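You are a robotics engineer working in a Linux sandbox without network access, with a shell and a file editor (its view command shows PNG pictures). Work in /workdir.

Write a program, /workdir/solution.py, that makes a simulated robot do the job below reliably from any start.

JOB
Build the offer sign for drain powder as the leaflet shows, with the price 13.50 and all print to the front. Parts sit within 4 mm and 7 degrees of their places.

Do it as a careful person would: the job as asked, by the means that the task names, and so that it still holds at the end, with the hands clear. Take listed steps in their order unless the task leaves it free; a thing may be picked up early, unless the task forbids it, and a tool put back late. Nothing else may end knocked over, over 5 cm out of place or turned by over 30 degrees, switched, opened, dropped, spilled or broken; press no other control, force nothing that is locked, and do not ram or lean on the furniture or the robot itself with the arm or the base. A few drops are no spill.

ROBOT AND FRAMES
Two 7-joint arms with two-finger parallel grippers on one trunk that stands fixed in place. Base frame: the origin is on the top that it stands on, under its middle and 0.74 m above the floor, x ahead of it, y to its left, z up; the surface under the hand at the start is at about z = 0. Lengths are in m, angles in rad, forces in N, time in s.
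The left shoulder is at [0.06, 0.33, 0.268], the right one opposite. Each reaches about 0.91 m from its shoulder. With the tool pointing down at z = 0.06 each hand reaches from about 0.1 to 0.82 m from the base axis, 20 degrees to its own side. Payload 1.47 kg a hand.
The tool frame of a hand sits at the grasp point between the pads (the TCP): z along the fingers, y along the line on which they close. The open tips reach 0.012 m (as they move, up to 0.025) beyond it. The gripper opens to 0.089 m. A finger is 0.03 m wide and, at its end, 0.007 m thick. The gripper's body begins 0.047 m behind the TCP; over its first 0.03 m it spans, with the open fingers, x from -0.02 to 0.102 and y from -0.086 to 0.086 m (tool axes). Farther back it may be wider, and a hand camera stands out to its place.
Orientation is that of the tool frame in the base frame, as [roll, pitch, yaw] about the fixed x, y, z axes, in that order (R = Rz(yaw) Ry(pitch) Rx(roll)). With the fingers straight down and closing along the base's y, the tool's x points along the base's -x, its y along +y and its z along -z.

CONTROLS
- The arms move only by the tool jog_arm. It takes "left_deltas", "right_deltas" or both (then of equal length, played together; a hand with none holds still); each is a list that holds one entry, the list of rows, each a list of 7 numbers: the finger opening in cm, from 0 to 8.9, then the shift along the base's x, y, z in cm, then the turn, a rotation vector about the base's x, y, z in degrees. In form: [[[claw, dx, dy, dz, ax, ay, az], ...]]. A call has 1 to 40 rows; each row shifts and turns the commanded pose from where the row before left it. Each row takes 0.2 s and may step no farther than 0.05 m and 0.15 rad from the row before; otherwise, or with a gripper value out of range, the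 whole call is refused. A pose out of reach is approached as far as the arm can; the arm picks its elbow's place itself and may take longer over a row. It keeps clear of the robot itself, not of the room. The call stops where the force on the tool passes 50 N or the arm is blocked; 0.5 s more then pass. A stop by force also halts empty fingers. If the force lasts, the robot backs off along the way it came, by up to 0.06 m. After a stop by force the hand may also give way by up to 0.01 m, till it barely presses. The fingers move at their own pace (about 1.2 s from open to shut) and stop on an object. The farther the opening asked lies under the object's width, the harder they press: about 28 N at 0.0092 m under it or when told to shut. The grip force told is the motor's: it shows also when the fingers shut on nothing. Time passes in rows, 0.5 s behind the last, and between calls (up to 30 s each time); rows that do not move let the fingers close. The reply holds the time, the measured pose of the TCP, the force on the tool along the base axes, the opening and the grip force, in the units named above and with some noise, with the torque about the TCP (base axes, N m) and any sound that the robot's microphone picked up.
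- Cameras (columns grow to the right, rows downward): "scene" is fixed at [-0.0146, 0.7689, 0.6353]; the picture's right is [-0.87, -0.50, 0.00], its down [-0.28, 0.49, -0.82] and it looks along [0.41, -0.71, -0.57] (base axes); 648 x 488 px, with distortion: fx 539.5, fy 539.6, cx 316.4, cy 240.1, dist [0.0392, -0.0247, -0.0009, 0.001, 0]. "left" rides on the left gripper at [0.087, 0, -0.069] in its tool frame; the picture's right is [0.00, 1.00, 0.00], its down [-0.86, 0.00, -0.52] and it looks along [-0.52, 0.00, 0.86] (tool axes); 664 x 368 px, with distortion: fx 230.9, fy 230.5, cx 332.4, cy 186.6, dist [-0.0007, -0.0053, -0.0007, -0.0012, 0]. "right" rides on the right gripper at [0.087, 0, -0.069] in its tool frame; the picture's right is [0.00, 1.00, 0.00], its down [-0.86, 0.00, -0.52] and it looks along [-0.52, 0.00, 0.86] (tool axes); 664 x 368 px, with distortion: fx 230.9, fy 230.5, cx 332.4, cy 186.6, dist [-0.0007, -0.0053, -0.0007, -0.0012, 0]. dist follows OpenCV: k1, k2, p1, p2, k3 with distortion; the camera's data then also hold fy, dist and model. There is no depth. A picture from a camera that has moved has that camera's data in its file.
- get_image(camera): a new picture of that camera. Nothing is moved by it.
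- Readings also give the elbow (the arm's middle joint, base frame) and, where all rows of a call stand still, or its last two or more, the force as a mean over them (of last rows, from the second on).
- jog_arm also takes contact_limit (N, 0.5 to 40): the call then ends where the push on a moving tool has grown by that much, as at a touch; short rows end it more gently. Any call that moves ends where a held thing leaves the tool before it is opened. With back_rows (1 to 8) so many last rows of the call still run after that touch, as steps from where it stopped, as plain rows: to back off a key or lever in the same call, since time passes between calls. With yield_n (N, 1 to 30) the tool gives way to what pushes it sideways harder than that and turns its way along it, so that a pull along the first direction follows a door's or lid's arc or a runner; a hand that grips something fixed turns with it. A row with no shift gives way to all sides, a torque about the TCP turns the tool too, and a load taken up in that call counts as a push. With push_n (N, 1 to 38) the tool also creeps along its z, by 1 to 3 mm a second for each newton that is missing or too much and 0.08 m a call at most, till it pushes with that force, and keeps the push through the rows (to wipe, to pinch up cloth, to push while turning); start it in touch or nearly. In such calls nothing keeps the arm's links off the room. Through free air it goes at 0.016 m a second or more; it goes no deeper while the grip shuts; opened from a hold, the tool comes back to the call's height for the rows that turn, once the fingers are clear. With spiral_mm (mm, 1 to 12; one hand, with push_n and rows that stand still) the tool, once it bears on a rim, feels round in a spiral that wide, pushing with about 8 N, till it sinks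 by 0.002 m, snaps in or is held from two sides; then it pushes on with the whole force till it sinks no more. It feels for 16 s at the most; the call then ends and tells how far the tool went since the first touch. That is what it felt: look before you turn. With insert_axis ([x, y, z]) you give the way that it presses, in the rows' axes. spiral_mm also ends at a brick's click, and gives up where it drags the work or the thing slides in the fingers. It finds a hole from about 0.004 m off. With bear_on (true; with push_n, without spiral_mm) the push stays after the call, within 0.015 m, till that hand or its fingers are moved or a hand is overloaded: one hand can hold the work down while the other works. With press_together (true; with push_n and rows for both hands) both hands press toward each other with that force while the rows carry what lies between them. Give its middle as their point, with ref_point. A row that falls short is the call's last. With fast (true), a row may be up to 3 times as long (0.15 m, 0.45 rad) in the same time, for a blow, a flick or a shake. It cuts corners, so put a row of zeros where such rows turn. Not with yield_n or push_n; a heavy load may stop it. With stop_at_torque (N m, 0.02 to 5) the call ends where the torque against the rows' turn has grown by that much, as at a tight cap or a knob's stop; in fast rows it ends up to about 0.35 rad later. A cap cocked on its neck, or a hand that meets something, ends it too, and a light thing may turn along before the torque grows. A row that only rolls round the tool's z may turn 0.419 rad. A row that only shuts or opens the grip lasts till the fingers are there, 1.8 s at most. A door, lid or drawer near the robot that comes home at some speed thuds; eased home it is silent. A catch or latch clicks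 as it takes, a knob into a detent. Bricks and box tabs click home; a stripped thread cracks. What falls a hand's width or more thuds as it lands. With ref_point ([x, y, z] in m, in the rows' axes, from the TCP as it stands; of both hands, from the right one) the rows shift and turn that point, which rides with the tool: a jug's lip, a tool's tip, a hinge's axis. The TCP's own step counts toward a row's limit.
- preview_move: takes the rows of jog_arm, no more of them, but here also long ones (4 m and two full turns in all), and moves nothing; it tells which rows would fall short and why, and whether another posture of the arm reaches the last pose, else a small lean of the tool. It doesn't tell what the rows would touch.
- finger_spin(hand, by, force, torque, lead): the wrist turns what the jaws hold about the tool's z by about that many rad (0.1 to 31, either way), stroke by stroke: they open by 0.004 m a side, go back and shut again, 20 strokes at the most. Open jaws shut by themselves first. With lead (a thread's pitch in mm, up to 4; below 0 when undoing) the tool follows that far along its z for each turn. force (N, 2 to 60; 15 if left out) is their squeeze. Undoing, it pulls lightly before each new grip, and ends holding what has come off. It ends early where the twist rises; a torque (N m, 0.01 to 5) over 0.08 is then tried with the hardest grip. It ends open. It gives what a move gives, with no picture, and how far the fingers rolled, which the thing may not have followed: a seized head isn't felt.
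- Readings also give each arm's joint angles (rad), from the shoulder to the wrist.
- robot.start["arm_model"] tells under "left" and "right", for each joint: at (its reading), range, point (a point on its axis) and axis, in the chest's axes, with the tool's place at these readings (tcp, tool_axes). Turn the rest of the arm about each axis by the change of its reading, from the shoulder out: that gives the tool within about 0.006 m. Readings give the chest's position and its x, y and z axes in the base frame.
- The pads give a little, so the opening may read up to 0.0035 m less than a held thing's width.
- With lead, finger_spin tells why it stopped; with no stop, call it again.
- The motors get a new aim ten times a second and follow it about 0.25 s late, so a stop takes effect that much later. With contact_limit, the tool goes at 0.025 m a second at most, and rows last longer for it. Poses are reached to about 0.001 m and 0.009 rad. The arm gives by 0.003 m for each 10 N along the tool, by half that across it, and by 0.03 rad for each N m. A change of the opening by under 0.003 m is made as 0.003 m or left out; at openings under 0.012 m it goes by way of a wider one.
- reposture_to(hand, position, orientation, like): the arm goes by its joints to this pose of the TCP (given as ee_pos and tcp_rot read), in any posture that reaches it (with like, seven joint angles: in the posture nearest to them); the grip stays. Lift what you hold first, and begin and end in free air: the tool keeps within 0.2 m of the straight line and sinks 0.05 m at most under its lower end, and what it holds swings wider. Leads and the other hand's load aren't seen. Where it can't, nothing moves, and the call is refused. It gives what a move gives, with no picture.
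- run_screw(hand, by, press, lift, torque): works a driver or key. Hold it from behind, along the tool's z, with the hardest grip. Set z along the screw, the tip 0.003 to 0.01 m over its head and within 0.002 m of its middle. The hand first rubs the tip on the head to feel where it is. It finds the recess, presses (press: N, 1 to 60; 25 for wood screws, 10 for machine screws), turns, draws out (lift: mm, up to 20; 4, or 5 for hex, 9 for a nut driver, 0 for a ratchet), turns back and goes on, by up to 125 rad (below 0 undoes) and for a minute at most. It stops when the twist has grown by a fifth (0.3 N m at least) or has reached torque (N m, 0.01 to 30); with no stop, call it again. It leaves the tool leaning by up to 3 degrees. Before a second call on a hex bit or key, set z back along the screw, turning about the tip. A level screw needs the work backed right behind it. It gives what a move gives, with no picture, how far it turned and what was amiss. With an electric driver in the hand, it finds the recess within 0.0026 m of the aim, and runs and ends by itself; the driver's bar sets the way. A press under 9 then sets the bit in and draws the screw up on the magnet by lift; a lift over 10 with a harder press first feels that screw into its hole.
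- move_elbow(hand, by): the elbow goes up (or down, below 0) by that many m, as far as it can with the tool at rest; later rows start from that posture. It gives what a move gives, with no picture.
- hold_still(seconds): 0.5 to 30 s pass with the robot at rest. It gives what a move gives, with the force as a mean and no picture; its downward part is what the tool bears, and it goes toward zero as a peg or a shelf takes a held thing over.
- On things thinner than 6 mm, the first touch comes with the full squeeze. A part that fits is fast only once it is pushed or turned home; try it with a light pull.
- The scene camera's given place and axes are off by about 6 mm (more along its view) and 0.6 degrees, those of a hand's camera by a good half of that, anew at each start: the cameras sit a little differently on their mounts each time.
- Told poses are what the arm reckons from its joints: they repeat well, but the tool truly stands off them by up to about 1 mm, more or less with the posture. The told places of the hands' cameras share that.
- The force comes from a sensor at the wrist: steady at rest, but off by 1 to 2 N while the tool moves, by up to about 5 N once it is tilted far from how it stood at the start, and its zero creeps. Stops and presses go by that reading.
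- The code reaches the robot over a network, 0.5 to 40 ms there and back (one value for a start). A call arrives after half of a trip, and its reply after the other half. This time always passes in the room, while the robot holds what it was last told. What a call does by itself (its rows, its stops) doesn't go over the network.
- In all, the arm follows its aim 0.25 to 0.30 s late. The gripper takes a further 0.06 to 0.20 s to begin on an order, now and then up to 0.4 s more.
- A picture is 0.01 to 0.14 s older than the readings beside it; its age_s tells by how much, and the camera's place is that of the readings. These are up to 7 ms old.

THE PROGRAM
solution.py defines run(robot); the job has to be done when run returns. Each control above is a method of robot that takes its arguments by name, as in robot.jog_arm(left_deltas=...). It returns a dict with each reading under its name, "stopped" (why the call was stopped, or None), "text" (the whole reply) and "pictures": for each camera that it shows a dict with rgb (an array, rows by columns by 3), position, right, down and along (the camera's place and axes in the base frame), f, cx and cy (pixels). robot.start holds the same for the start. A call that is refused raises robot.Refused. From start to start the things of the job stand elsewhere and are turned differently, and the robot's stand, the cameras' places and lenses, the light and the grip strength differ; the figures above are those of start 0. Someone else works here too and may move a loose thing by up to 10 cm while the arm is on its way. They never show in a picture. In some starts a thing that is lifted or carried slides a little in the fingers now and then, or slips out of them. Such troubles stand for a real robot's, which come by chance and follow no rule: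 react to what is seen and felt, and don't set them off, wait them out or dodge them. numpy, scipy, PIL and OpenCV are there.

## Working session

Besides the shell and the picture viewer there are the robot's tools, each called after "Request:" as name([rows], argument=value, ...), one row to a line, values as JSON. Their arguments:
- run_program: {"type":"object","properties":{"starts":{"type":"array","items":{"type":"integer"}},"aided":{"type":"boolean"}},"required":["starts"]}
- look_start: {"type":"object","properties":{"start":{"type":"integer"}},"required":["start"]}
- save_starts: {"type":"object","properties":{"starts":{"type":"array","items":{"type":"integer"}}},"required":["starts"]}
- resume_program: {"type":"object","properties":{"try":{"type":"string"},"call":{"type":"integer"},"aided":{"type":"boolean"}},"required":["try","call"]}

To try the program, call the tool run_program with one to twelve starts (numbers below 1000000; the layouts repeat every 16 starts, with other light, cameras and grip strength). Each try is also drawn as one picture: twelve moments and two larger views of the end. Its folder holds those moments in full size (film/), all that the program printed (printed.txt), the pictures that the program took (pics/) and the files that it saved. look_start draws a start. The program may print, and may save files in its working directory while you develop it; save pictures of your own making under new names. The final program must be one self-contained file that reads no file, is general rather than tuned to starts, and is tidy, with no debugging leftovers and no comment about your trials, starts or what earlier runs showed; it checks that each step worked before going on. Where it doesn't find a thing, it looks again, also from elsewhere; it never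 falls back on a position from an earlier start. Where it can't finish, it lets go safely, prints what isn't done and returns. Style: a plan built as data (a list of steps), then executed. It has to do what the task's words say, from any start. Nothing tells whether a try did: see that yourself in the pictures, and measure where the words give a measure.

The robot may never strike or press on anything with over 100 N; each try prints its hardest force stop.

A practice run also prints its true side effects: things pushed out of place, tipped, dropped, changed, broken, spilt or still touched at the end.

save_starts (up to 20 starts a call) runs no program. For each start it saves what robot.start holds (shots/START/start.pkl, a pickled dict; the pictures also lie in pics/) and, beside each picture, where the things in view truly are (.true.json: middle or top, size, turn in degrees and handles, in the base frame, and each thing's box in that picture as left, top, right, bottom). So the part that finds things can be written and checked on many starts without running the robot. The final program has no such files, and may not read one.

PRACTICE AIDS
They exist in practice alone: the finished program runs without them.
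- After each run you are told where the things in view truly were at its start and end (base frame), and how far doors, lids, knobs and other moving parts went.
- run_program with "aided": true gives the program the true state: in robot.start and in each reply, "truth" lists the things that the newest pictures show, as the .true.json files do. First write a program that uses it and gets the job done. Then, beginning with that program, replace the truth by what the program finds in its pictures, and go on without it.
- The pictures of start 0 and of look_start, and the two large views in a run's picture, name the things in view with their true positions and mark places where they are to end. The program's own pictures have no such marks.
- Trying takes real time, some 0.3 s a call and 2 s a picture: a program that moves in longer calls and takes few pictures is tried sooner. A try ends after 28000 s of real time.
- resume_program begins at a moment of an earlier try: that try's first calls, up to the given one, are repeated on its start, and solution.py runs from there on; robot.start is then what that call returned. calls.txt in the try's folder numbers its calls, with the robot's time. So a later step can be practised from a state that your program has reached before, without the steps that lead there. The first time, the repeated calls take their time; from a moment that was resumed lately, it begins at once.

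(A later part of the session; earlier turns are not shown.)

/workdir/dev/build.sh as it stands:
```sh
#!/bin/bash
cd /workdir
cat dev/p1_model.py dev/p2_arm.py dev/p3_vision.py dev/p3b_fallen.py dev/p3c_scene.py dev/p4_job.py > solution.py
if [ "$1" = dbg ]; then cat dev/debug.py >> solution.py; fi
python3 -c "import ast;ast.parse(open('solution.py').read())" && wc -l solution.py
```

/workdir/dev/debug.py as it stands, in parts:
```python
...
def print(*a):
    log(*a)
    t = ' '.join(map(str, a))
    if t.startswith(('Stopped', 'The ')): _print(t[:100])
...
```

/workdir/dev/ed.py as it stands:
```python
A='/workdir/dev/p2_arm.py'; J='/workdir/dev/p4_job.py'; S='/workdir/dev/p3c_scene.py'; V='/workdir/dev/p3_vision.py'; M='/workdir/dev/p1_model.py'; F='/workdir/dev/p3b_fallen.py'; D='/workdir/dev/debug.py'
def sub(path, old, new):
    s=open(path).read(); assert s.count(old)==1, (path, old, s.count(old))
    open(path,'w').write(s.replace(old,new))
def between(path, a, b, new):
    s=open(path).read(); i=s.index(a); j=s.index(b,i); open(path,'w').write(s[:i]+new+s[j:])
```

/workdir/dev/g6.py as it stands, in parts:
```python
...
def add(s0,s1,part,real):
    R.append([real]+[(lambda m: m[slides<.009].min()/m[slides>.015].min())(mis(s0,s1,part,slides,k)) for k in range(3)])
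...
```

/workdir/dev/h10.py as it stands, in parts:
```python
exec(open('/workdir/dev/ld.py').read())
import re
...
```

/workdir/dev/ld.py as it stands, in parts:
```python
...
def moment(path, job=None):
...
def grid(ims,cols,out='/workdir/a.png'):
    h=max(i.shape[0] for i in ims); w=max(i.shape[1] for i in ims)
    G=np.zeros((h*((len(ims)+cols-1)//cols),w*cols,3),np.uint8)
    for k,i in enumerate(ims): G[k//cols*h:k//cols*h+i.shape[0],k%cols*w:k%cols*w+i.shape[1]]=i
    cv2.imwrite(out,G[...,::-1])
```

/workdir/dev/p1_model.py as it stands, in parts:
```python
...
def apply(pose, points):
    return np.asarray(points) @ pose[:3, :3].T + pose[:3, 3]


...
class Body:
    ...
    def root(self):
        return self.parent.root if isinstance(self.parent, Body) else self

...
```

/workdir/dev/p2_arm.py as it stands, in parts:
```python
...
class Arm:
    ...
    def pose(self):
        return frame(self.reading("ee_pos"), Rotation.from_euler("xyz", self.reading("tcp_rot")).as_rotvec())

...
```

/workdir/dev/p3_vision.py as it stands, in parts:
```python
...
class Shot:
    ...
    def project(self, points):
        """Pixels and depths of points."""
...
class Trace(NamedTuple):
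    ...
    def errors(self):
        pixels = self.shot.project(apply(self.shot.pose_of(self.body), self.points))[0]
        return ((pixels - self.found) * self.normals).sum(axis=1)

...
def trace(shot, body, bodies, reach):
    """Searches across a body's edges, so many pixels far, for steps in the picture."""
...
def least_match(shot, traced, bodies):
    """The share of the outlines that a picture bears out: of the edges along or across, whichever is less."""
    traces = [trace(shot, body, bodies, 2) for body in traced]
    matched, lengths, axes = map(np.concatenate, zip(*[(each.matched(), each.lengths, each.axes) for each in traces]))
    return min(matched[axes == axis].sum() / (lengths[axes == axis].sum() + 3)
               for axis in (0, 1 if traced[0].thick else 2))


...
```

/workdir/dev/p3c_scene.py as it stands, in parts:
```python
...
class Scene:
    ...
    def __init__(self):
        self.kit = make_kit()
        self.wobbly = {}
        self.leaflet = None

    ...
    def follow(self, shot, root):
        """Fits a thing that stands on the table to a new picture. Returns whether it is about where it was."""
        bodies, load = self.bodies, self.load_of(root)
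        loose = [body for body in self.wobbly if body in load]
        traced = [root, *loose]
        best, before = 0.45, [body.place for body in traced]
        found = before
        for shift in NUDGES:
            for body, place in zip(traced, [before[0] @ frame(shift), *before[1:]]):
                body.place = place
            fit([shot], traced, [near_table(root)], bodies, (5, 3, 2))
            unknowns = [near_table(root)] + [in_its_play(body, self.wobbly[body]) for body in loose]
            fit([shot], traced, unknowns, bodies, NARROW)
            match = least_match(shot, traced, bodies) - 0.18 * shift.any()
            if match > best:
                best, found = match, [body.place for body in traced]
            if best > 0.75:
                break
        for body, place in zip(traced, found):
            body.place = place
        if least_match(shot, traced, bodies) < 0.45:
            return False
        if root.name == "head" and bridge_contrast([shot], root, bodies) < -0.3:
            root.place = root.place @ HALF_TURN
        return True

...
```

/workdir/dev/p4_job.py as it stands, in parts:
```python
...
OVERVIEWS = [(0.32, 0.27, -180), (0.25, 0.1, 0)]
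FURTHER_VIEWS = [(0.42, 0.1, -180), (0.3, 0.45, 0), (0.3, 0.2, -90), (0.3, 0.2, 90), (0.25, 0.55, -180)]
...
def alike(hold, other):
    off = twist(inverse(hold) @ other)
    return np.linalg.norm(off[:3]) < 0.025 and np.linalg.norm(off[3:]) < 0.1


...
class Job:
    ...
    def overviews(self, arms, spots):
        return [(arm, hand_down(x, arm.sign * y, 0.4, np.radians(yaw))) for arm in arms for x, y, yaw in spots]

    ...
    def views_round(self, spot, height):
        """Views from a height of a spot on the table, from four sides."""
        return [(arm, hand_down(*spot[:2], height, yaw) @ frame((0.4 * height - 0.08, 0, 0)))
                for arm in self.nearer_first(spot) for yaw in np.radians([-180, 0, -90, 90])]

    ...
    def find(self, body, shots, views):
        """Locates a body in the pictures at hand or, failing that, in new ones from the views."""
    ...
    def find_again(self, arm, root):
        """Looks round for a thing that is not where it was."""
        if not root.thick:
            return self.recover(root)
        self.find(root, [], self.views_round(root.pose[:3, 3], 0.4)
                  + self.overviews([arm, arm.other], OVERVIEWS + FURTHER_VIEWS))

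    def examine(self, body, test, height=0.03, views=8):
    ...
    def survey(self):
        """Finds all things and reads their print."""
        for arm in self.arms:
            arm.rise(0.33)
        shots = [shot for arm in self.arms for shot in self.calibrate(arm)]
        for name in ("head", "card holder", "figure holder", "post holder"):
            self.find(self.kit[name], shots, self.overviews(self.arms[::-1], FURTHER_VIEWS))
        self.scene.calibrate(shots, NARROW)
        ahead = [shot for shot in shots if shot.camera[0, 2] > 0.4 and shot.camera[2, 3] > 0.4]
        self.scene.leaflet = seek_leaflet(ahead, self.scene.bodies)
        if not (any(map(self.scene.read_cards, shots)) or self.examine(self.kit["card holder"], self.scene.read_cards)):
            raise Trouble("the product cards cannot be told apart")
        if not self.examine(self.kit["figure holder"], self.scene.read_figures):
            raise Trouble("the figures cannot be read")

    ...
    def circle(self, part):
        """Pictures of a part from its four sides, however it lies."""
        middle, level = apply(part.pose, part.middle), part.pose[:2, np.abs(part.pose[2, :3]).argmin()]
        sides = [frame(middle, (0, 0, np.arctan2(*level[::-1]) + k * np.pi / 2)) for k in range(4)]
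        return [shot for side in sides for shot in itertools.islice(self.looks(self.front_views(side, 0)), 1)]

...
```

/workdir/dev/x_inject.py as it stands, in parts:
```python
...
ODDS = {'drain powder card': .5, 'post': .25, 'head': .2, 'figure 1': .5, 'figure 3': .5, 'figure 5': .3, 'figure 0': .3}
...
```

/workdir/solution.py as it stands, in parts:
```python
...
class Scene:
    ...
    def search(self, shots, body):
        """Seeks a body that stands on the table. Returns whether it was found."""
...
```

```bash
cd /workdir; cat > dev/h11.py <<'EOF'
exec(open('/workdir/dev/ld.py').read())
ims=[]
for a in sys.argv[1:]:
    r,n,name=a.split(':'); name=name.replace('_',' ')
    job,s=moment(glob.glob(f'/workdir/runs/{r}/s{n}.pkl')[0]); sc=job.scene; b=job.kit[name]
    sc.follow(s,b); t=trace(s,b,sc.bodies,2); e=t.errors()
    im=cv2.resize(np.clip(s.lens['rgb']*1.5,0,255).astype(np.uint8),None,fx=3,fy=3,interpolation=cv2.INTER_CUBIC)
    px=s.project(apply(b.pose,t.points))[0]
    for p,ee,st in zip(px,e,t.strengths):
        cv2.circle(im,tuple(int(round(v)) for v in (p+.5)*3-.5),1,(0,0,255) if st==0 else (255,0,0) if abs(ee)>=1 else (0,255,0) if st>.3 else (255,255,0),-1)
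    x0,y0=np.maximum(px.min(0)*3-30,0).astype(int); x1,y1=(px.max(0)*3+30).astype(int)
    ims.append(im[y0:y1,x0:x1])
    if name=='card holder':
        q=(t.axes==1); print(np.round(e[q],1)); print(np.round(t.strengths[q]*100))
grid(ims,len(ims))
EOF
python3 dev/h11.py 053_start136:398:card_holder 051_start115:244:figure_holder 051_start124:276:figure_holder
```

```text
[ 0.   0.1  0.1  0.1  0.1  0.1  0.1  0.1  0.1  0.2 -0.1 -0.2 -0.1 -0.1 -0.  -0.2 -0.1  0.   0.6  1.7  0.8  1.7  1.6  1.7  1.7  1.7  1.9 -0.4  1.6  1.7  1.7  1.7  1.7  1.7  1.6  1.4  1.6  1.7 -0.4
  1.4  1.8  1.7 -0.3 -0.3 -0.6 -0.4  1.8 -1.3 -0.2]
[100. 100. 100. 100. 100. 100. 100. 100. 100. 100. 100. 100. 100.  94.  35.   8.   9.  20.  33.  38.  39.  22.  35.  37.  32.  32.  11.   7.  11.  25.  38.  23.  16.  30.  24.  13.  25.  17.   0.
   6.   0.   5.   7.   0.   0.   0.  24.   0.  31.]
```

View /workdir/a.png

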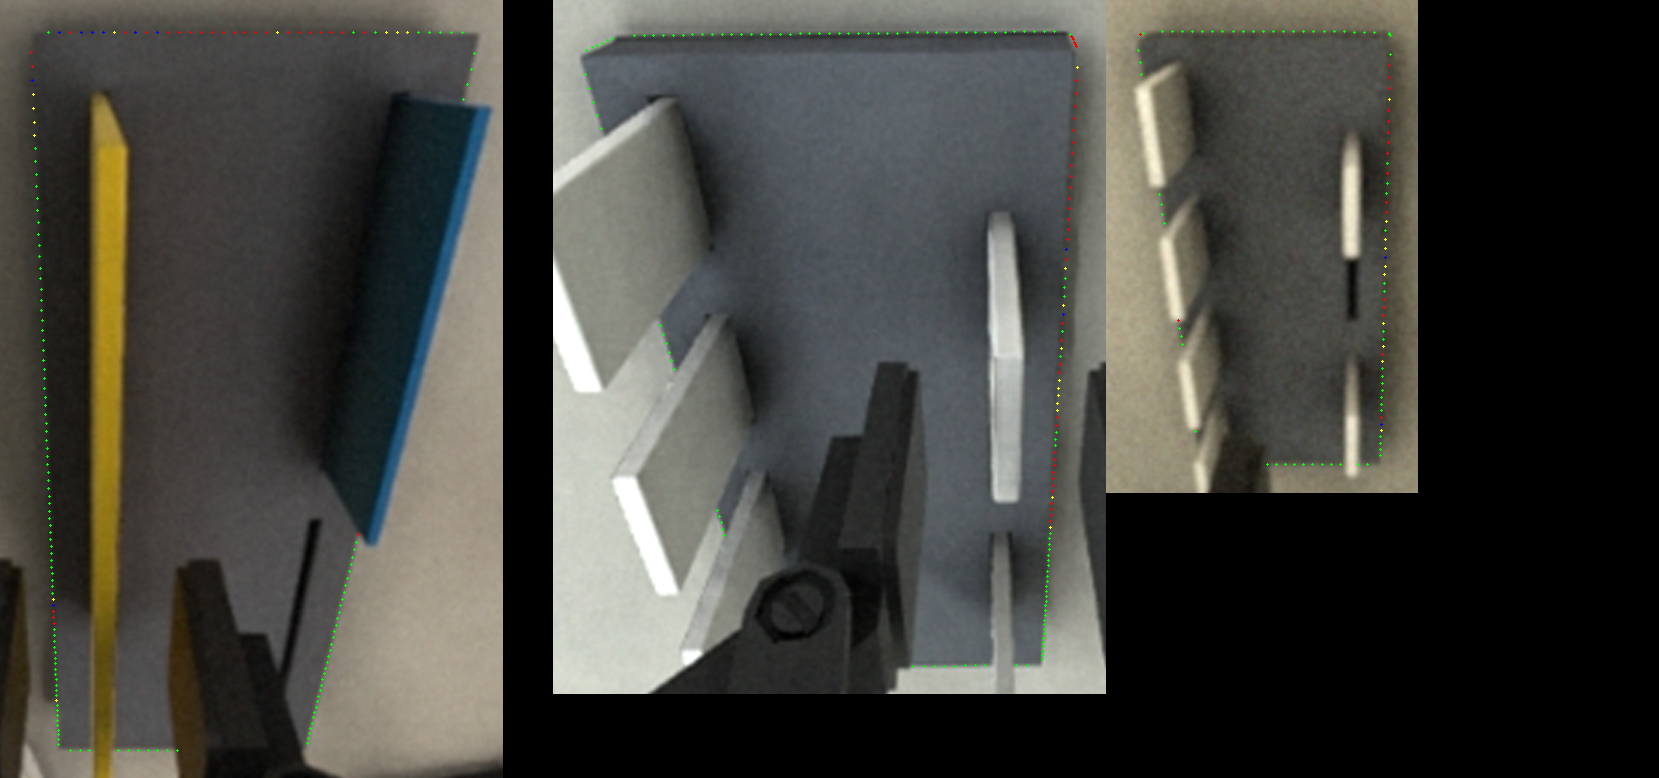

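```bash
cd /workdir; cat > /tmp/e.py <<'EOF'
exec(open('/workdir/dev/ed.py').read())
sub(S, "        self.wobbly = {}\n", "        self.wobbly, self.faint = {}, set()\n")
sub(S, "        if least_match(shot, traced, bodies) < 0.45:\n", "        if least_match(shot, traced, bodies) < (0.2 if root in self.faint else 0.45):\n")
sub(J, '''        self.find(root, [], self.views_round(root.pose[:3, 3], 0.4)
                  + self.overviews([arm, arm.other], OVERVIEWS + FURTHER_VIEWS))
''', '''        expected = root.pose
        self.find(root, [], self.views_round(expected[:3, 3], 0.4)
                  + self.overviews([arm, arm.other], OVERVIEWS + FURTHER_VIEWS))
        if alike(root.pose, expected):  # It has not moved, so its edges are just hard to see.
            self.scene.faint.add(root)
''')
sub(J, '"""Looks round for a thing that is not where it was."""', '"""Looks round for a thing that does not show where it was."""')
EOF
python3 /tmp/e.py; cat dev/x_inject.py; cat dev/rec.sh
```

```text
# ======== deliberate drops
_insert = Job.insert
ODDS = {'drain powder card': .5, 'post': .25, 'head': .2, 'figure 1': .5, 'figure 3': .5, 'figure 5': .3, 'figure 0': .3}
def insert(self, part, f, sighted=True):
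    if not sighted: return _insert(self, part, f, False)
    if not hasattr(self, 'rng'):
        self.rng = np.random.default_rng(int(abs(self.rig.robot.start['pictures']['left']['rgb'].sum())))
    rng = self.rng
    if rng.random() < ODDS.pop(part.name, 0):
        arm = part.parent
        way = (f.host.pose[:3, 3] - arm.aim[:3, 3]) * (1, 1, 0)
        pose = raised(frame(way * rng.uniform(0.05, 0.9)) @ arm.aim, 0.055)
        self.travel(arm, pose @ frame(turn=(0, rng.uniform(0, .2), rng.uniform(-.3, .3))) @ frame(turn=(rng.uniform(-.3, .3) * part.thick, 0, 0)))
        arm.claw = part.size[1] + 0.02
        for _ in range(2):
            if arm.width < arm.claw - .005: arm.jog([[arm.claw * 100, *(way / np.linalg.norm(way) * 2.5), 0, 0, 0]] * 2)
        raise Trouble('INJECTED')
    return _insert(self, part, f)
Job.insert = insert
#!/bin/bash
# short recovery log of a run number
/workdir/dev/sum.sh $1 170 | grep -vE "shows False|follow_loose REC True|PUTBACK|SEEK|CANNOT|^While|sound|search False" | sed -E 's/ +/ /g; s/REC //; s/figure /f/; s/search_fallen/S/; s/read_print/R/; s/turn_over/T/; s/\[ /[/g; s/ \]/]/g; s/([0-9])\.([] ])/\1\2/g; s/([0-9]{2})\.[0-9]/\1/g; s/-0([] ])/0\1/g'
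```

```bash
cd /workdir; python3 - <<'EOF'
s=open('dev/x_inject.py').read()
s=s.replace("""    rng = self.rng
    if rng.random() < ODDS.pop(part.name, 0):
""","""        self.victim = self.rng.choice(['drain powder card', 'drain powder card', 'post', 'head', 'head', 'figure 1', 'figure 3', 'figure 5', 'figure 0'])
    rng = self.rng
    if part.name == self.victim:
        self.victim = None
""")
open('dev/x_inject1.py','w').write(s)
EOF
dev/build.sh dbg; cat dev/x_inject1.py >> solution.py; python3 -c "import ast;ast.parse(open('solution.py').read())"; cp dev/p[1-4]*.py dev/old9/
```

```text
2278 solution.py
```

Request:
run_program(starts=[137,138,139,140,141,142,143,144,145,146], aided=true)

```text
start 137: the program ran to its end; ended at 943 s after 563 calls; force stops 0; side effects: none; picture: runs/054_start137/film.png
truly, at the start (base frame, m): sign post middle [0.155, 0.059, 0.066], turned -72.0 degrees; sign head middle [0.149, -0.103, 0.02], turned 93.0 degrees; figure one tile middle [0.353, 0.316, 0.038], turned -103.0 degrees; figure three tile middle [0.365, 0.368, 0.038], turned -103.0 degrees; figure five tile middle [0.304, 0.411, 0.038], turned -103.0 degrees; figure zero tile middle [0.266, 0.253, 0.038], turned -103.0 degrees; offer card middle [0.463, -0.264, 0.067], turned -86.0 degrees; drain powder card middle [0.388, -0.179, 0.036], turned -86.0 degrees; figure seven tile middle [0.34, 0.263, 0.038], turned -103.0 degrees; leaflet middle [0.646, 0.114, 0.133], turned -91.0 degrees; figure two tile middle [0.278, 0.306, 0.038], turned -103.0 degrees; figure eight tile middle [0.291, 0.358, 0.038], turned -103.0 degrees; sign base middle [0.32, 0.0, 0.021], turned -90.0 degrees; figure holder middle [0.319, 0.324, 0.009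], turned -103.0 degrees; card holder middle [0.426, -0.237, 0.011], turned -86.0 degrees; floor cleaner card middle [0.396, -0.299, 0.036], turned -86.0 degrees
truly, at the end (base frame, m): sign post middle [0.332, 0.0, 0.074], turned 90.0 degrees; sign head middle [0.332, 0.0, 0.134], turned -90.0 degrees; figure one tile middle [0.323, 0.063, 0.173], turned -90.0 degrees; figure three tile middle [0.323, 0.024, 0.173], turned -90.0 degrees; figure five tile middle [0.323, -0.024, 0.173], turned -90.0 degrees; figure zero tile middle [0.323, -0.063, 0.173], turned -90.0 degrees; offer card middle [0.339, 0.0, 0.2], turned -90.0 degrees; drain powder card middle [0.28, 0.0, 0.04], turned -90.0 degrees

start 138: the program ran to its end; ended at 811 s after 489 calls; force stops 0; side effects: none; picture: runs/054_start138/film.png
truly, at the start (base frame, m): sign post middle [0.237, 0.15, 0.066], turned -62.0 degrees; sign head middle [0.181, -0.198, 0.02], turned 105.0 degrees; figure one tile middle [0.44, 0.294, 0.038], turned -72.0 degrees; figure three tile middle [0.424, 0.346, 0.038], turned -72.0 degrees; figure five tile middle [0.349, 0.35, 0.038], turned -72.0 degrees; figure zero tile middle [0.399, 0.196, 0.038], turned -72.0 degrees; offer card middle [0.42, -0.27, 0.067], turned -106.0 degrees; drain powder card middle [0.378, -0.164, 0.036], turned -106.0 degrees; sign base middle [0.32, 0.0, 0.021], turned -90.0 degrees; figure eight tile middle [0.365, 0.298, 0.038], turned -72.0 degrees; figure two tile middle [0.382, 0.247, 0.038], turned -72.0 degrees; figure seven tile middle [0.457, 0.243, 0.038], turned -72.0 degrees; card holder middle [0.395, -0.231, 0.011], turned -106.0 degrees; leaflet middle [0.653, 0.072, 0.133],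 turned -81.0 degrees; figure holder middle [0.407, 0.283, 0.009], turned -72.0 degrees; floor cleaner card middle [0.344, -0.279, 0.036], turned -106.0 degrees
truly, at the end (base frame, m): sign post middle [0.332, 0.0, 0.074], turned -90.0 degrees; sign head middle [0.332, 0.0, 0.134], turned -90.0 degrees; figure one tile middle [0.323, 0.063, 0.173], turned -90.0 degrees; figure three tile middle [0.323, 0.024, 0.173], turned -90.0 degrees; figure five tile middle [0.323, -0.024, 0.173], turned -90.0 degrees; figure zero tile middle [0.323, -0.063, 0.173], turned -90.0 degrees; offer card middle [0.339, 0.0, 0.2], turned -90.0 degrees; drain powder card middle [0.28, 0.0, 0.04], turned -90.0 degrees

start 139: the program ran to its end; ended at 942 s after 560 calls; force stops 0; side effects: none; picture: runs/054_start139/film.png
truly, at the start (base frame, m): sign post middle [0.119, -0.008, 0.066], turned -74.0 degrees; sign head middle [0.208, -0.347, 0.02], turned 71.0 degrees; figure one tile middle [0.301, 0.159, 0.038], turned -85.0 degrees; figure three tile middle [0.296, 0.213, 0.038], turned -85.0 degrees; figure five tile middle [0.224, 0.234, 0.038], turned -85.0 degrees; figure zero tile middle [0.238, 0.073, 0.038], turned -85.0 degrees; offer card middle [0.387, -0.406, 0.067], turned -93.0 degrees; drain powder card middle [0.323, -0.312, 0.036], turned -93.0 degrees; figure seven tile middle [0.305, 0.106, 0.038], turned -85.0 degrees; leaflet middle [0.596, -0.197, 0.133], turned -82.0 degrees; figure two tile middle [0.233, 0.126, 0.038], turned -85.0 degrees; figure eight tile middle [0.228, 0.18, 0.038], turned -85.0 degrees; sign base middle [0.27, -0.15, 0.021], turned -90.0 degrees; figure holder middle [0.266, 0.156, 0.009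], turned -85.0 degrees; card holder middle [0.354, -0.374, 0.011], turned -93.0 degrees; floor cleaner card middle [0.316, -0.432, 0.036], turned -93.0 degrees
truly, at the end (base frame, m): sign post middle [0.282, -0.15, 0.074], turned 90.0 degrees; sign head middle [0.282, -0.15, 0.134], turned -90.0 degrees; figure one tile middle [0.273, -0.087, 0.173], turned -90.0 degrees; figure three tile middle [0.273, -0.126, 0.173], turned -90.0 degrees; figure five tile middle [0.273, -0.174, 0.173], turned -90.0 degrees; figure zero tile middle [0.273, -0.213, 0.173], turned -90.0 degrees; offer card middle [0.289, -0.15, 0.2], turned -90.0 degrees; drain powder card middle [0.23, -0.15, 0.04], turned -90.0 degrees

start 140: the program ran to its end; ended at 1873 s after 1061 calls; force stops 0; side effects: none; picture: runs/054_start140/film.png
truly, at the start (base frame, m): sign post middle [0.18, 0.173, 0.066], turned -99.0 degrees; sign head middle [0.175, -0.185, 0.02], turned 166.0 degrees; figure one tile middle [0.422, 0.398, 0.038], turned -72.0 degrees; figure three tile middle [0.405, 0.45, 0.038], turned -72.0 degrees; figure five tile middle [0.33, 0.453, 0.038], turned -72.0 degrees; figure zero tile middle [0.381, 0.299, 0.038], turned -72.0 degrees; offer card middle [0.486, -0.21, 0.067], turned -86.0 degrees; drain powder card middle [0.41, -0.124, 0.036], turned -86.0 degrees; figure eight tile middle [0.347, 0.402, 0.038], turned -72.0 degrees; figure two tile middle [0.364, 0.351, 0.038], turned -72.0 degrees; figure seven tile middle [0.439, 0.347, 0.038], turned -72.0 degrees; sign base middle [0.32, 0.1, 0.021], turned -90.0 degrees; figure holder middle [0.389, 0.387, 0.009], turned -72.0 degrees; leaflet middle [0.658, 0.032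, 0.133], turned -87.0 degrees; post holder middle [0.18, 0.173, 0.015], turned -99.0 degrees; card holder middle [0.449, -0.182, 0.011], turned -86.0 degrees
truly, at the end (base frame, m): sign post middle [0.332, 0.1, 0.074], turned 90.0 degrees; sign head middle [0.332, 0.1, 0.134], turned -90.0 degrees; figure one tile middle [0.323, 0.163, 0.173], turned -90.0 degrees; figure three tile middle [0.323, 0.124, 0.173], turned -90.0 degrees; figure five tile middle [0.323, 0.076, 0.173], turned -90.0 degrees; figure zero tile middle [0.323, 0.037, 0.173], turned -90.0 degrees; offer card middle [0.339, 0.1, 0.2], turned -90.0 degrees; drain powder card middle [0.28, 0.1, 0.04], turned -90.0 degrees

start 141: the program ran to its end; ended at 1026 s after 572 calls; force stops 0; side effects: none; picture: runs/054_start141/film.png
truly, at the start (base frame, m): sign post middle [0.209, -0.063, 0.066], turned -88.0 degrees; sign head middle [0.109, -0.514, 0.02], turned -10.0 degrees; figure one tile middle [0.412, 0.077, 0.038], turned -75.0 degrees; figure three tile middle [0.398, 0.13, 0.038], turned -75.0 degrees; figure five tile middle [0.324, 0.137, 0.038], turned -75.0 degrees; figure zero tile middle [0.366, -0.019, 0.038], turned -75.0 degrees; offer card middle [0.446, -0.518, 0.067], turned -95.0 degrees; drain powder card middle [0.385, -0.422, 0.036], turned -95.0 degrees; figure seven tile middle [0.427, 0.025, 0.038], turned -75.0 degrees; leaflet middle [0.59, -0.305, 0.133], turned -91.0 degrees; figure two tile middle [0.352, 0.033, 0.038], turned -75.0 degrees; card holder middle [0.414, -0.485, 0.011], turned -95.0 degrees; floor cleaner card middle [0.373, -0.541, 0.036], turned -95.0 degrees; figure eight tile middle [0.338, 0.085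, 0.038], turned -75.0 degrees; figure holder middle [0.379, 0.068, 0.009], turned -75.0 degrees; sign base middle [0.32, -0.2, 0.021], turned -90.0 degrees
truly, at the end (base frame, m): sign post middle [0.332, -0.2, 0.074], turned -90.0 degrees; sign head middle [0.332, -0.2, 0.134], turned -90.0 degrees; figure one tile middle [0.324, -0.137, 0.173], turned -90.0 degrees; figure three tile middle [0.323, -0.176, 0.173], turned -90.0 degrees; figure five tile middle [0.323, -0.224, 0.173], turned -90.0 degrees; figure zero tile middle [0.323, -0.263, 0.173], turned -90.0 degrees; offer card middle [0.34, -0.2, 0.2], turned -90.0 degrees; drain powder card middle [0.281, -0.2, 0.04], turned -90.0 degrees

start 142: the program ran to its end; ended at 992 s after 585 calls; force stops 0; side effects: none; picture: runs/054_start142/film.png
truly, at the start (base frame, m): sign post middle [0.165, 0.188, 0.066], turned -90.0 degrees; sign head middle [0.494, -0.15, 0.02], turned 91.0 degrees; figure one tile middle [0.306, 0.389, 0.038], turned -77.0 degrees; figure three tile middle [0.293, 0.441, 0.038], turned -77.0 degrees; figure five tile middle [0.219, 0.452, 0.038], turned -77.0 degrees; figure zero tile middle [0.256, 0.294, 0.038], turned -77.0 degrees; offer card middle [0.416, -0.247, 0.067], turned -79.0 degrees; drain powder card middle [0.33, -0.172, 0.036], turned -79.0 degrees; sign base middle [0.32, 0.05, 0.021], turned -90.0 degrees; leaflet middle [0.656, 0.108, 0.133], turned -95.0 degrees; figure seven tile middle [0.318, 0.336, 0.038], turned -77.0 degrees; figure eight tile middle [0.231, 0.399, 0.038], turned -77.0 degrees; figure two tile middle [0.244, 0.346, 0.038], turned -77.0 degrees; figure holder middle [0.272, 0.381, 0.009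], turned -77.0 degrees; post holder middle [0.165, 0.188, 0.015], turned -90.0 degrees; card holder middle [0.376, -0.224, 0.011], turned -79.0 degrees
truly, at the end (base frame, m): sign post middle [0.332, 0.05, 0.074], turned -90.0 degrees; sign head middle [0.332, 0.05, 0.134], turned -90.0 degrees; figure one tile middle [0.323, 0.113, 0.173], turned -90.0 degrees; figure three tile middle [0.323, 0.074, 0.173], turned -90.0 degrees; figure five tile middle [0.323, 0.026, 0.173], turned -90.0 degrees; figure zero tile middle [0.323, -0.013, 0.173], turned -90.0 degrees; offer card middle [0.339, 0.05, 0.2], turned -90.0 degrees; drain powder card middle [0.28, 0.05, 0.04], turned -90.0 degrees

start 143: the program ran to its end; ended at 1551 s after 925 calls; force stops 1, the hardest at 50 N; side effects: none; picture: runs/054_start143/film.png
truly, at the start (base frame, m): sign post middle [0.298, 0.084, 0.066], turned -111.0 degrees; sign head middle [0.177, -0.307, 0.02], turned -66.0 degrees; figure one tile middle [0.469, 0.156, 0.038], turned -84.0 degrees; figure three tile middle [0.463, 0.21, 0.038], turned -84.0 degrees; figure five tile middle [0.391, 0.229, 0.038], turned -84.0 degrees; figure zero tile middle [0.408, 0.068, 0.038], turned -84.0 degrees; offer card middle [0.479, -0.396, 0.067], turned -85.0 degrees; drain powder card middle [0.402, -0.312, 0.036], turned -85.0 degrees; leaflet middle [0.627, -0.208, 0.133], turned -87.0 degrees; figure two tile middle [0.402, 0.122, 0.038], turned -84.0 degrees; figure eight tile middle [0.397, 0.176, 0.038], turned -84.0 degrees; sign base middle [0.32, -0.1, 0.021], turned -90.0 degrees; figure seven tile middle [0.475, 0.103, 0.038], turned -84.0 degrees; card holder middle [0.442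, -0.369, 0.011], turned -85.0 degrees; post holder middle [0.298, 0.084, 0.015], turned -111.0 degrees; figure holder middle [0.434, 0.152, 0.009], turned -84.0 degrees
truly, at the end (base frame, m): sign post middle [0.332, -0.1, 0.074], turned -90.0 degrees; sign head middle [0.332, -0.1, 0.134], turned -90.0 degrees; figure one tile middle [0.323, -0.037, 0.173], turned -90.0 degrees; figure three tile middle [0.323, -0.076, 0.173], turned -90.0 degrees; figure five tile middle [0.323, -0.124, 0.173], turned -90.0 degrees; figure zero tile middle [0.322, -0.163, 0.173], turned -90.0 degrees; offer card middle [0.339, -0.1, 0.2], turned -90.0 degrees; drain powder card middle [0.28, -0.1, 0.04], turned -90.0 degrees

start 144: the program ran to its end; ended at 1328 s after 768 calls; force stops 0; side effects: none; picture: runs/054_start144/film.png
truly, at the start (base frame, m): sign post middle [0.37, 0.211, 0.066], turned -57.0 degrees; sign head middle [0.133, -0.136, 0.02], turned -63.0 degrees; figure one tile middle [0.403, 0.403, 0.038], turned -68.0 degrees; figure three tile middle [0.382, 0.453, 0.038], turned -68.0 degrees; figure five tile middle [0.307, 0.451, 0.038], turned -68.0 degrees; figure zero tile middle [0.369, 0.301, 0.038], turned -68.0 degrees; offer card middle [0.465, -0.199, 0.067], turned -80.0 degrees; drain powder card middle [0.381, -0.123, 0.036], turned -80.0 degrees; leaflet middle [0.627, 0.025, 0.133], turned -86.0 degrees; sign base middle [0.32, 0.05, 0.021], turned -90.0 degrees; post holder middle [0.37, 0.211, 0.015], turned -57.0 degrees; figure eight tile middle [0.328, 0.401, 0.038], turned -68.0 degrees; card holder middle [0.425, -0.176, 0.011], turned -80.0 degrees; figure two tile middle [0.349, 0.351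, 0.038], turned -68.0 degrees; figure seven tile middle [0.424, 0.353, 0.038], turned -68.0 degrees; figure holder middle [0.371, 0.389, 0.009], turned -68.0 degrees
truly, at the end (base frame, m): sign post middle [0.332, 0.05, 0.074], turned -90.0 degrees; sign head middle [0.332, 0.05, 0.134], turned -90.0 degrees; figure one tile middle [0.323, 0.113, 0.173], turned -90.0 degrees; figure three tile middle [0.323, 0.074, 0.173], turned -90.0 degrees; figure five tile middle [0.323, 0.026, 0.173], turned -90.0 degrees; figure zero tile middle [0.323, -0.013, 0.173], turned -90.0 degrees; offer card middle [0.344, 0.05, 0.2], turned -90.0 degrees; drain powder card middle [0.28, 0.05, 0.04], turned -90.0 degrees

start 145: the program ran to its end; ended at 1345 s after 787 calls; force stops 0; side effects: none; picture: runs/054_start145/film.png
truly, at the start (base frame, m): sign post middle [0.176, 0.213, 0.066], turned -99.0 degrees; sign head middle [0.131, -0.147, 0.02], turned 108.0 degrees; figure one tile middle [0.362, 0.418, 0.038], turned -120.0 degrees; figure three tile middle [0.389, 0.465, 0.038], turned -120.0 degrees; figure five tile middle [0.341, 0.523, 0.038], turned -120.0 degrees; figure zero tile middle [0.261, 0.382, 0.038], turned -120.0 degrees; offer card middle [0.417, -0.239, 0.067], turned -107.0 degrees; drain powder card middle [0.375, -0.133, 0.036], turned -107.0 degrees; figure eight tile middle [0.314, 0.476, 0.038], turned -120.0 degrees; figure seven tile middle [0.335, 0.371, 0.038], turned -120.0 degrees; figure two tile middle [0.288, 0.429, 0.038], turned -120.0 degrees; figure holder middle [0.331, 0.435, 0.009], turned -120.0 degrees; sign base middle [0.32, 0.1, 0.021], turned -90.0 degrees; leaflet middle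 [0.656, 0.105, 0.133], turned -96.0 degrees; post holder middle [0.176, 0.213, 0.015], turned -99.0 degrees; card holder middle [0.392, -0.2, 0.011], turned -107.0 degrees
truly, at the end (base frame, m): sign post middle [0.332, 0.1, 0.074], turned 90.0 degrees; sign head middle [0.332, 0.1, 0.134], turned -90.0 degrees; figure one tile middle [0.323, 0.163, 0.173], turned -90.0 degrees; figure three tile middle [0.322, 0.124, 0.173], turned -90.0 degrees; figure five tile middle [0.322, 0.076, 0.173], turned -90.0 degrees; figure zero tile middle [0.323, 0.037, 0.173], turned -90.0 degrees; offer card middle [0.339, 0.1, 0.2], turned -90.0 degrees; drain powder card middle [0.28, 0.1, 0.04], turned -90.0 degrees

start 146: the program ran to its end; ended at 1131 s after 671 calls; force stops 0; side effects: none; picture: runs/054_start146/film.png
truly, at the start (base frame, m): sign post middle [0.094, -0.077, 0.066], turned -120.0 degrees; sign head middle [0.092, -0.155, 0.02], turned 2.0 degrees; figure one tile middle [0.427, 0.136, 0.038], turned -86.0 degrees; figure three tile middle [0.423, 0.19, 0.038], turned -86.0 degrees; figure five tile middle [0.352, 0.212, 0.038], turned -86.0 degrees; figure zero tile middle [0.363, 0.051, 0.038], turned -86.0 degrees; offer card middle [0.338, -0.411, 0.067], turned -92.0 degrees; drain powder card middle [0.271, -0.319, 0.036], turned -92.0 degrees; figure seven tile middle [0.431, 0.083, 0.038], turned -86.0 degrees; figure two tile middle [0.359, 0.105, 0.038], turned -86.0 degrees; figure eight tile middle [0.355, 0.159, 0.038], turned -86.0 degrees; figure holder middle [0.392, 0.134, 0.009], turned -86.0 degrees; leaflet middle [0.603, -0.107, 0.133], turned -100.0 degrees; sign base middle [0.27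, -0.1, 0.021], turned -90.0 degrees; card holder middle [0.304, -0.38, 0.011], turned -92.0 degrees; floor cleaner card middle [0.268, -0.439, 0.036], turned -92.0 degrees
truly, at the end (base frame, m): sign post middle [0.282, -0.1, 0.074], turned -90.0 degrees; sign head middle [0.282, -0.1, 0.134], turned -90.0 degrees; figure one tile middle [0.273, -0.037, 0.173], turned -90.0 degrees; figure three tile middle [0.273, -0.076, 0.173], turned -90.0 degrees; figure five tile middle [0.273, -0.124, 0.173], turned -90.0 degrees; figure zero tile middle [0.273, -0.163, 0.173], turned -90.0 degrees; offer card middle [0.289, -0.101, 0.2], turned -90.0 degrees; drain powder card middle [0.23, -0.1, 0.04], turned -90.0 degrees
```

```bash
cd /workdir; grep -nE "REC|While|NOWAY|SPLIT|INEXACT|passed|over 50|sound|GRAZE|STOP" runs/054_start143/log.txt | grep -v "changed by" | cut -c1-210 | sed -E 's/ +/ /g'
```

```text
18:While fitting the drain powder card: INJECTED.
25: [142] search_fallen REC drain powder card at [ 310.2 -277.9 1.1] up [-0. 1. -0.] err [-0.8 -0.9 -0.9] tilt 91/90
26: [161] follow_loose REC True 4 shots 0.99
27: [161] read_print REC False 0.00 drain powder card at [ 310.2 -278.4 1.2] up [ 0. 1. -0.] err [-0.8 -1.4 -0.8] tilt 90/90
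29: [180] turn_over REC left w52 pitch 0 left 2
30: [181] jog_arm STOP stopped in row 1 (left hand): the force on the tool passed its limit at 50 [ 0. -0.9 2.5] [ 311.6 -279.9 28. ] w 0.0336 t 324.1
33:While standing the drain powder card up: it did not come along.
34: [214] follow_loose REC True 4 shots 1.00
35: [214] read_print REC False 0.00 drain powder card at [ 310.1 -274.1 1.3] up [-0. 1. 0.] err [-0.9 -1.1 -0.7] tilt 90/90
37: [231] turn_over REC left w52 pitch 0 left 2
40: [234] free_slots REC [] of 0
41: [238] jog_arm STOP stopped in row 14 (left hand): the held thing left the tool; the commanded [-0.5 0. 0. ] [ 299.4 -278.5 51.5] w 0.0405 t 434.1
42: [240] DOWN REC [ 299.4 -278.9 30. ] [ 282. -279. 2.] t90 > [ 282. -279. 2.] t90
44: [270] follow_loose REC True 4 shots 0.95
45: [270] read_print REC False 0.00 drain powder card at [ 281. -279.9 1.4] up [-0. 1. 0.] err [-1. -0.9 -0.6] tilt 90/90
47: [287] turn_over REC left w52 pitch 45 left 1
50: [290] free_slots REC [('base', 26, 0), ('base', -26, 0), ('card', -86, 0)] of 3
54: [322] shows_in_slot REC True 4 shots
55: [322] follow_loose REC True 4 shots 0.39
56: [322] read_print REC True 0.82 drain powder card at [ 279.5 -101.2 64.6] up [ 1. -0. -0.] err [2.5 0.8 0.6] tilt 90/90
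58: [338] turn_over REC left w3 pitch 60 left 0
61: [341] free_slots REC [('base', 0, 1)] of 1
104: [480] insert False [-3.9 -0.3 16.6] t 803.2 REC
106: [486] DOWN REC [260.2 239. 25.7] [260. 239. 27.] t1 > [260. 240. 26.] t0
108: [508] follow_loose REC True 4 shots 1.00
109: [508] read_print REC True 0.85 drain powder card at [259.8 239.9 26.1] up [-0. -0. 1.] err [-0.2 -0.1 0.1] tilt 0/0
159: [616] DOWN REC [ 265.4 -307.1 20.7] [ 266. -307. 21.] t0 > [ 266. -307. 20.] t0
164:While fitting the head: the head was not where it had been.
166: [660] SPLIT 1 [ 0.6 -0.3 -0.1 2.2 -0.1 1.3 0.2] [ 1. 0.2 -0. 1.5 -0. 1.4 0.2]
167: [661] SPLIT 1 [ 1. 0.2 0. 1.5 -0.1 1.4 0.2] [1.4 0.8 0. 0.8 0. 1.5 0.2]
169: [662] SPLIT 0 [ 1. 0.2 0. 1.5 -0.1 1.4 0.2] [ 1.2 0.5 0. 1.2 -0. 1.5 0.2]
170: [663] SPLIT 0 [ 1.1 0.5 0. 1.2 -0. 1.5 0.2] [1.4 0.8 0. 0.8 0. 1.5 0.2]
172: [664] NOWAY left [ 202. -321.3 249.6] [-0. -0. -1.] the left arm finds no way: it found no way there; nothing moved [ 309.3 -228.5 292.8]
173: [664] NOWAY left [ 202. -321.3 249.6] [-0. -0. -1.] the left arm finds no way: it found no way there; nothing moved [ 309.3 -228.5 292.8]
174: [664] NOWAY left [ 202. -321.3 249.6] [-0. -0. -1.] the left arm finds no way: it found no way there; nothing moved [ 309.3 -228.5 292.8]
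176: [666] SPLIT 1 [ 1.1 0.5 0. 1.2 -0. 1.5 0.2] [ 1.1 0.7 0.4 0.9 -0.3 1.6 -1.3]
177: [667] SPLIT 0 [ 1.1 0.5 0. 1.2 -0. 1.5 0.2] [ 1.1 0.6 0.2 1. -0.2 1.5 -0.5]
178: [668] SPLIT 0 [ 1.1 0.6 0.2 1. -0.2 1.5 -0.5] [ 1.1 0.7 0.4 0.9 -0.3 1.6 -1.3]
179: [669] NOWAY left [ 238.7 -283.9 271.2] [ 0. 0. -1.] the left arm finds no way: it found no way there; nothing moved [ 270. -259.9 281.2]
180: [669] NOWAY left [ 238.7 -283.9 271.2] [ 0. 0. -1.] the left arm finds no way: it found no way there; nothing moved [ 270. -259.9 281.2]
181: [669] NOWAY left [ 202. -321.3 249.9] [-0. -0. -1.] the left arm finds no way: it found no way there; nothing moved [ 270. -259.9 281.2]
```

```bash
cd /workdir; sed -n '26,34p;58,66p;100,105p' runs/054_start143/log.txt | cut -c1-260 | sed -E 's/ +/ /g'; grep -E "shut|turn_over|close_on" runs/054_start1{37,38,39,40,41,42,44,45,46}/log.txt | grep -A2 turn_over | grep -v '^--' | sed -E 's/runs.054_start//; s/.log.txt//; s/ +/ /g' | paste - - - | cut -c1-150
```

```text
 [161] follow_loose REC True 4 shots 0.99
 [161] read_print REC False 0.00 drain powder card at [ 310.2 -278.4 1.2] up [ 0. 1. -0.] err [-0.8 -1.4 -0.8] tilt 90/90
 [179] jog_arm STOP stopped in row 15 (left hand): the force on the tool changed by as much as [-0.5 0.1 0.6] [ 310.4 -279.2 21. ] w 0.0621 t 321.7
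 [180] turn_over REC left w52 pitch 0 left 2
 [181] jog_arm STOP stopped in row 1 (left hand): the force on the tool passed its limit at 50 [ 0. -0.9 2.5] [ 311.6 -279.9 28. ] w 0.0336 t 324.1
 [181] shut 0.0336 z 0.0280
 [182] close_on False w 0.0621
While standing the drain powder card up: it did not come along.
 [214] follow_loose REC True 4 shots 1.00
 [338] turn_over REC left w3 pitch 60 left 0
 [339] shut 0.0027 z 0.1192
 [339] close_on True w 0.0027
 [341] free_slots REC [('base', 0, 1)] of 1
 [348] jog_arm STOP stopped in row 12 (left hand): the force on the tool changed by as much as [0.1 0.4 0.8] [ 279.5 -155.9 53.4] w 0.0027 t 635.1
 [349] jog_arm STOP stopped in row 5 (left hand): the force on the tool changed by as much as w [-0.2 0.2 0.5] [ 279.5 -155.9 53.4] w 0.0027 t 636.7
 [355] jog_arm STOP stopped in row 8 (left hand): the force on the tool changed by as much as w [-0.2 0.2 0.6] [ 283.2 -156.8 57.3] w 0.0027 t 643.3
 [356] jog_arm STOP stopped in row 5 (left hand): the force on the tool changed by as much as w [-0.1 -0.1 0.7] [ 283. -156.8 57.3] w 0.0027 t 644.9
 [362] jog_arm STOP stopped in row 12 (left hand): the force on the tool changed by as much as [ 0.1 -0.4 0.6] [ 279.7 -155.2 53.4] w 0.0027 t 652.3
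 [471] jog_arm STOP stopped in row 5 (left hand): the force on the tool changed by as much as w [-0.1 -0.1 0.6] [ 279.3 -159.1 57.3] w 0.0027 t 791.7
 [477] jog_arm STOP stopped in row 11 (left hand): the force on the tool changed by as much as [-0.2 -0.2 0. ] [ 279.1 -151.6 56.4] w 0.0027 t 798.8
 [478] jog_arm STOP stopped in row 7 (left hand): the force on the tool changed by as much as w [ 0.3 -0.3 0.5] [ 279.4 -152.1 54.4] w 0.0027 t 800.8
 [479] jog_arm STOP stopped in row 5 (left hand): the force on the tool changed by as much as w [-0.1 0.3 1. ] [ 279.4 -151.9 54. ] w 0.0027 t 802.3
 [480] insert False [-3.9 -0.3 16.6] t 803.2 REC
 [484] jog_arm STOP stopped in row 36 (left hand): the force on the tool changed by as much as [-0.2 -0.2 0.6] [221.6 200.5 32.5] w 0.0027 t 822.4
137: [255] turn_over REC right w40 pitch 60 left 1	137: [256] shut 0.04 z 0.0395	137: [256] close_on True w 0.04
137: [293] turn_over REC right w34 pitch 45 left 0	137: [294] shut 0.034 z 0.0906	137: [294] close_on True w 0.034
138: [226] turn_over REC right w20 pitch 33 left 0	138: [227] shut 0.02 z 0.0317	138: [227] close_on True w 0.02
139: [222] turn_over REC right w20 pitch 0 left 1	139: [223] shut 0.0201 z 0.0253	139: [223] close_on True w 0.0201
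139: [271] turn_over REC left w20 pitch 45 left 0	139: [272] shut 0.0201 z 0.0284	139: [272] close_on True w 0.0201
140: [194] turn_over REC left w52 pitch 28 left 1	140: [195] shut 0.0521 z 0.0334	140: [195] close_on True w 0.0521
140: [236] turn_over REC right w3 pitch 45 left 0	140: [237] shut 0.0033 z 0.0689	140: [237] close_on True w 0.0033
140: [488] turn_over REC left w52 pitch 45 left 1	140: [489] shut 0.0521 z 0.0269	140: [489] close_on True w 0.0521
140: [530] turn_over REC right w3 pitch 45 left 0	140: [531] shut 0.0033 z 0.0684	140: [531] close_on True w 0.0033
141: [236] turn_over REC right w40 pitch 45 left 1	141: [237] shut 0.04 z 0.0306	141: [237] close_on True w 0.04
141: [284] turn_over REC right w40 pitch 45 left 1	141: [285] shut 0.04 z 0.0301	141: [285] close_on True w 0.04
141: [320] turn_over REC right w34 pitch 45 left 0	141: [321] shut 0.0341 z 0.0910	141: [321] close_on True w 0.0341
142: [244] turn_over REC left w40 pitch 45 left 1	142: [245] shut 0.04 z 0.0301	142: [245] close_on True w 0.04
142: [289] turn_over REC right w34 pitch 30 left 0	142: [290] shut 0.034 z 0.0913	142: [290] close_on True w 0.034
144: [580] turn_over REC left w66 pitch 0 left 1	144: [581] shut 0.066 z 0.0199	144: [581] close_on True w 0.066
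144: [619] turn_over REC left w34 pitch 45 left 0	144: [620] shut 0.034 z 0.0280	144: [620] close_on True w 0.034
145: [414] turn_over REC right w34 pitch 0 left 1	145: [415] shut 0.034 z 0.0249	145: [415] close_on True w 0.034
145: [452] turn_over REC right w34 pitch 0 left 1	145: [453] shut 0.034 z 0.0248	145: [453] close_on True w 0.034
145: [491] turn_over REC right w34 pitch 45 left 0	145: [492] shut 0.034 z 0.0283	145: [492] close_on True w 0.034
145: [545] turn_over REC right w5 pitch 45 left 1	145: [546] shut 0.0048 z 0.1883	145: [546] close_on True w 0.0048
145: [593] turn_over REC left w5 pitch 45 left 0	145: [594] shut 0.0048 z 0.0306	145: [594] close_on True w 0.0048
146: [435] turn_over REC left w34 pitch 0 left 1	146: [436] shut 0.0341 z 0.0247	146: [436] close_on True w 0.0341
146: [485] turn_over REC right w34 pitch 45 left 0	146: [486] shut 0.0341 z 0.0281	146: [486] close_on True w 0.0341
```

```bash
cd /workdir; dev/build.sh; awk 'length>120' solution.py; python3 - <<'EOF'
import ast,re,collections
s=open('solution.py').read(); t=ast.parse(s)
words=collections.Counter(re.findall(r'[A-Za-z_]\w*',s))
for n in ast.walk(t):
    if isinstance(n,(ast.FunctionDef,ast.ClassDef)) and words[n.name]<2 and not n.name.startswith('__'): print('unused',n.name)
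    if isinstance(n,ast.FunctionDef):
        st={x.id for x in ast.walk(n) if isinstance(x,ast.Name) and isinstance(x.ctx,ast.Store)}|{a.arg for a in n.args.args}
        ld={x.id for x in ast.walk(n) if isinstance(x,ast.Name) and isinstance(x.ctx,ast.Load)}
        if st-ld-{'_','self'}: print(n.name,st-ld)
for n in t.body:
    if isinstance(n,ast.Assign):
        for x in ast.walk(n.targets[0]):
            if isinstance(x,ast.Name) and words[x.id]<2: print('unused',x.id)
print([l.strip() for l in s.split('\n') if re.search(r'(^|\s)# ',l) and '-----' not in l])
print(re.findall(r'open\(|pickle|truth|time\.',s))
EOF
timeout 550 python3 dev/mock.py runs/046_start89 160 drain_powder_card 2>&1 | tail -3 | cut -c1-200; cp solution.py dev/old9/; cp dev/p[1-4]*.py dev/old9/
```

```text
2141 solution.py
candidates {'_', 'score'}
['FARTHEST = 0.59  # Up to this x, hand and wrist stay over the table and off the wall, however they turn.', 'self.limits[5, 0] = 0  # The wrist is never flipped over.', "# The light patches of the cards' print: left, right, bottom and top in mm, and how light they are.", 'if alike(root.pose, expected):  # It has not moved, so its edges are just hard to see.', '# Across a slope, the lower finger would meet the ground before a thin edge.', '# The tips come forward as they close.', 'if foot_height() < -TOO_DEEP:  # Nothing has stopped it, so it is beside the slot.', '# A part that has slid in the fingers stops high even in its seat; the rim tells how low it hangs.', 'except Exception as trouble:  # Whatever has gone wrong, the hands are still to be cleared.']
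['time.', 'open(', 'open(', 'open(']
                                       ~~~~~~~~~~~~^^^^^^^^^^^^^^^^^^^^^^^^^^^^^^^^^^^^^^^^^^^
  File "sol", line 2095, in assemble
Trouble: it failed 10 times
```

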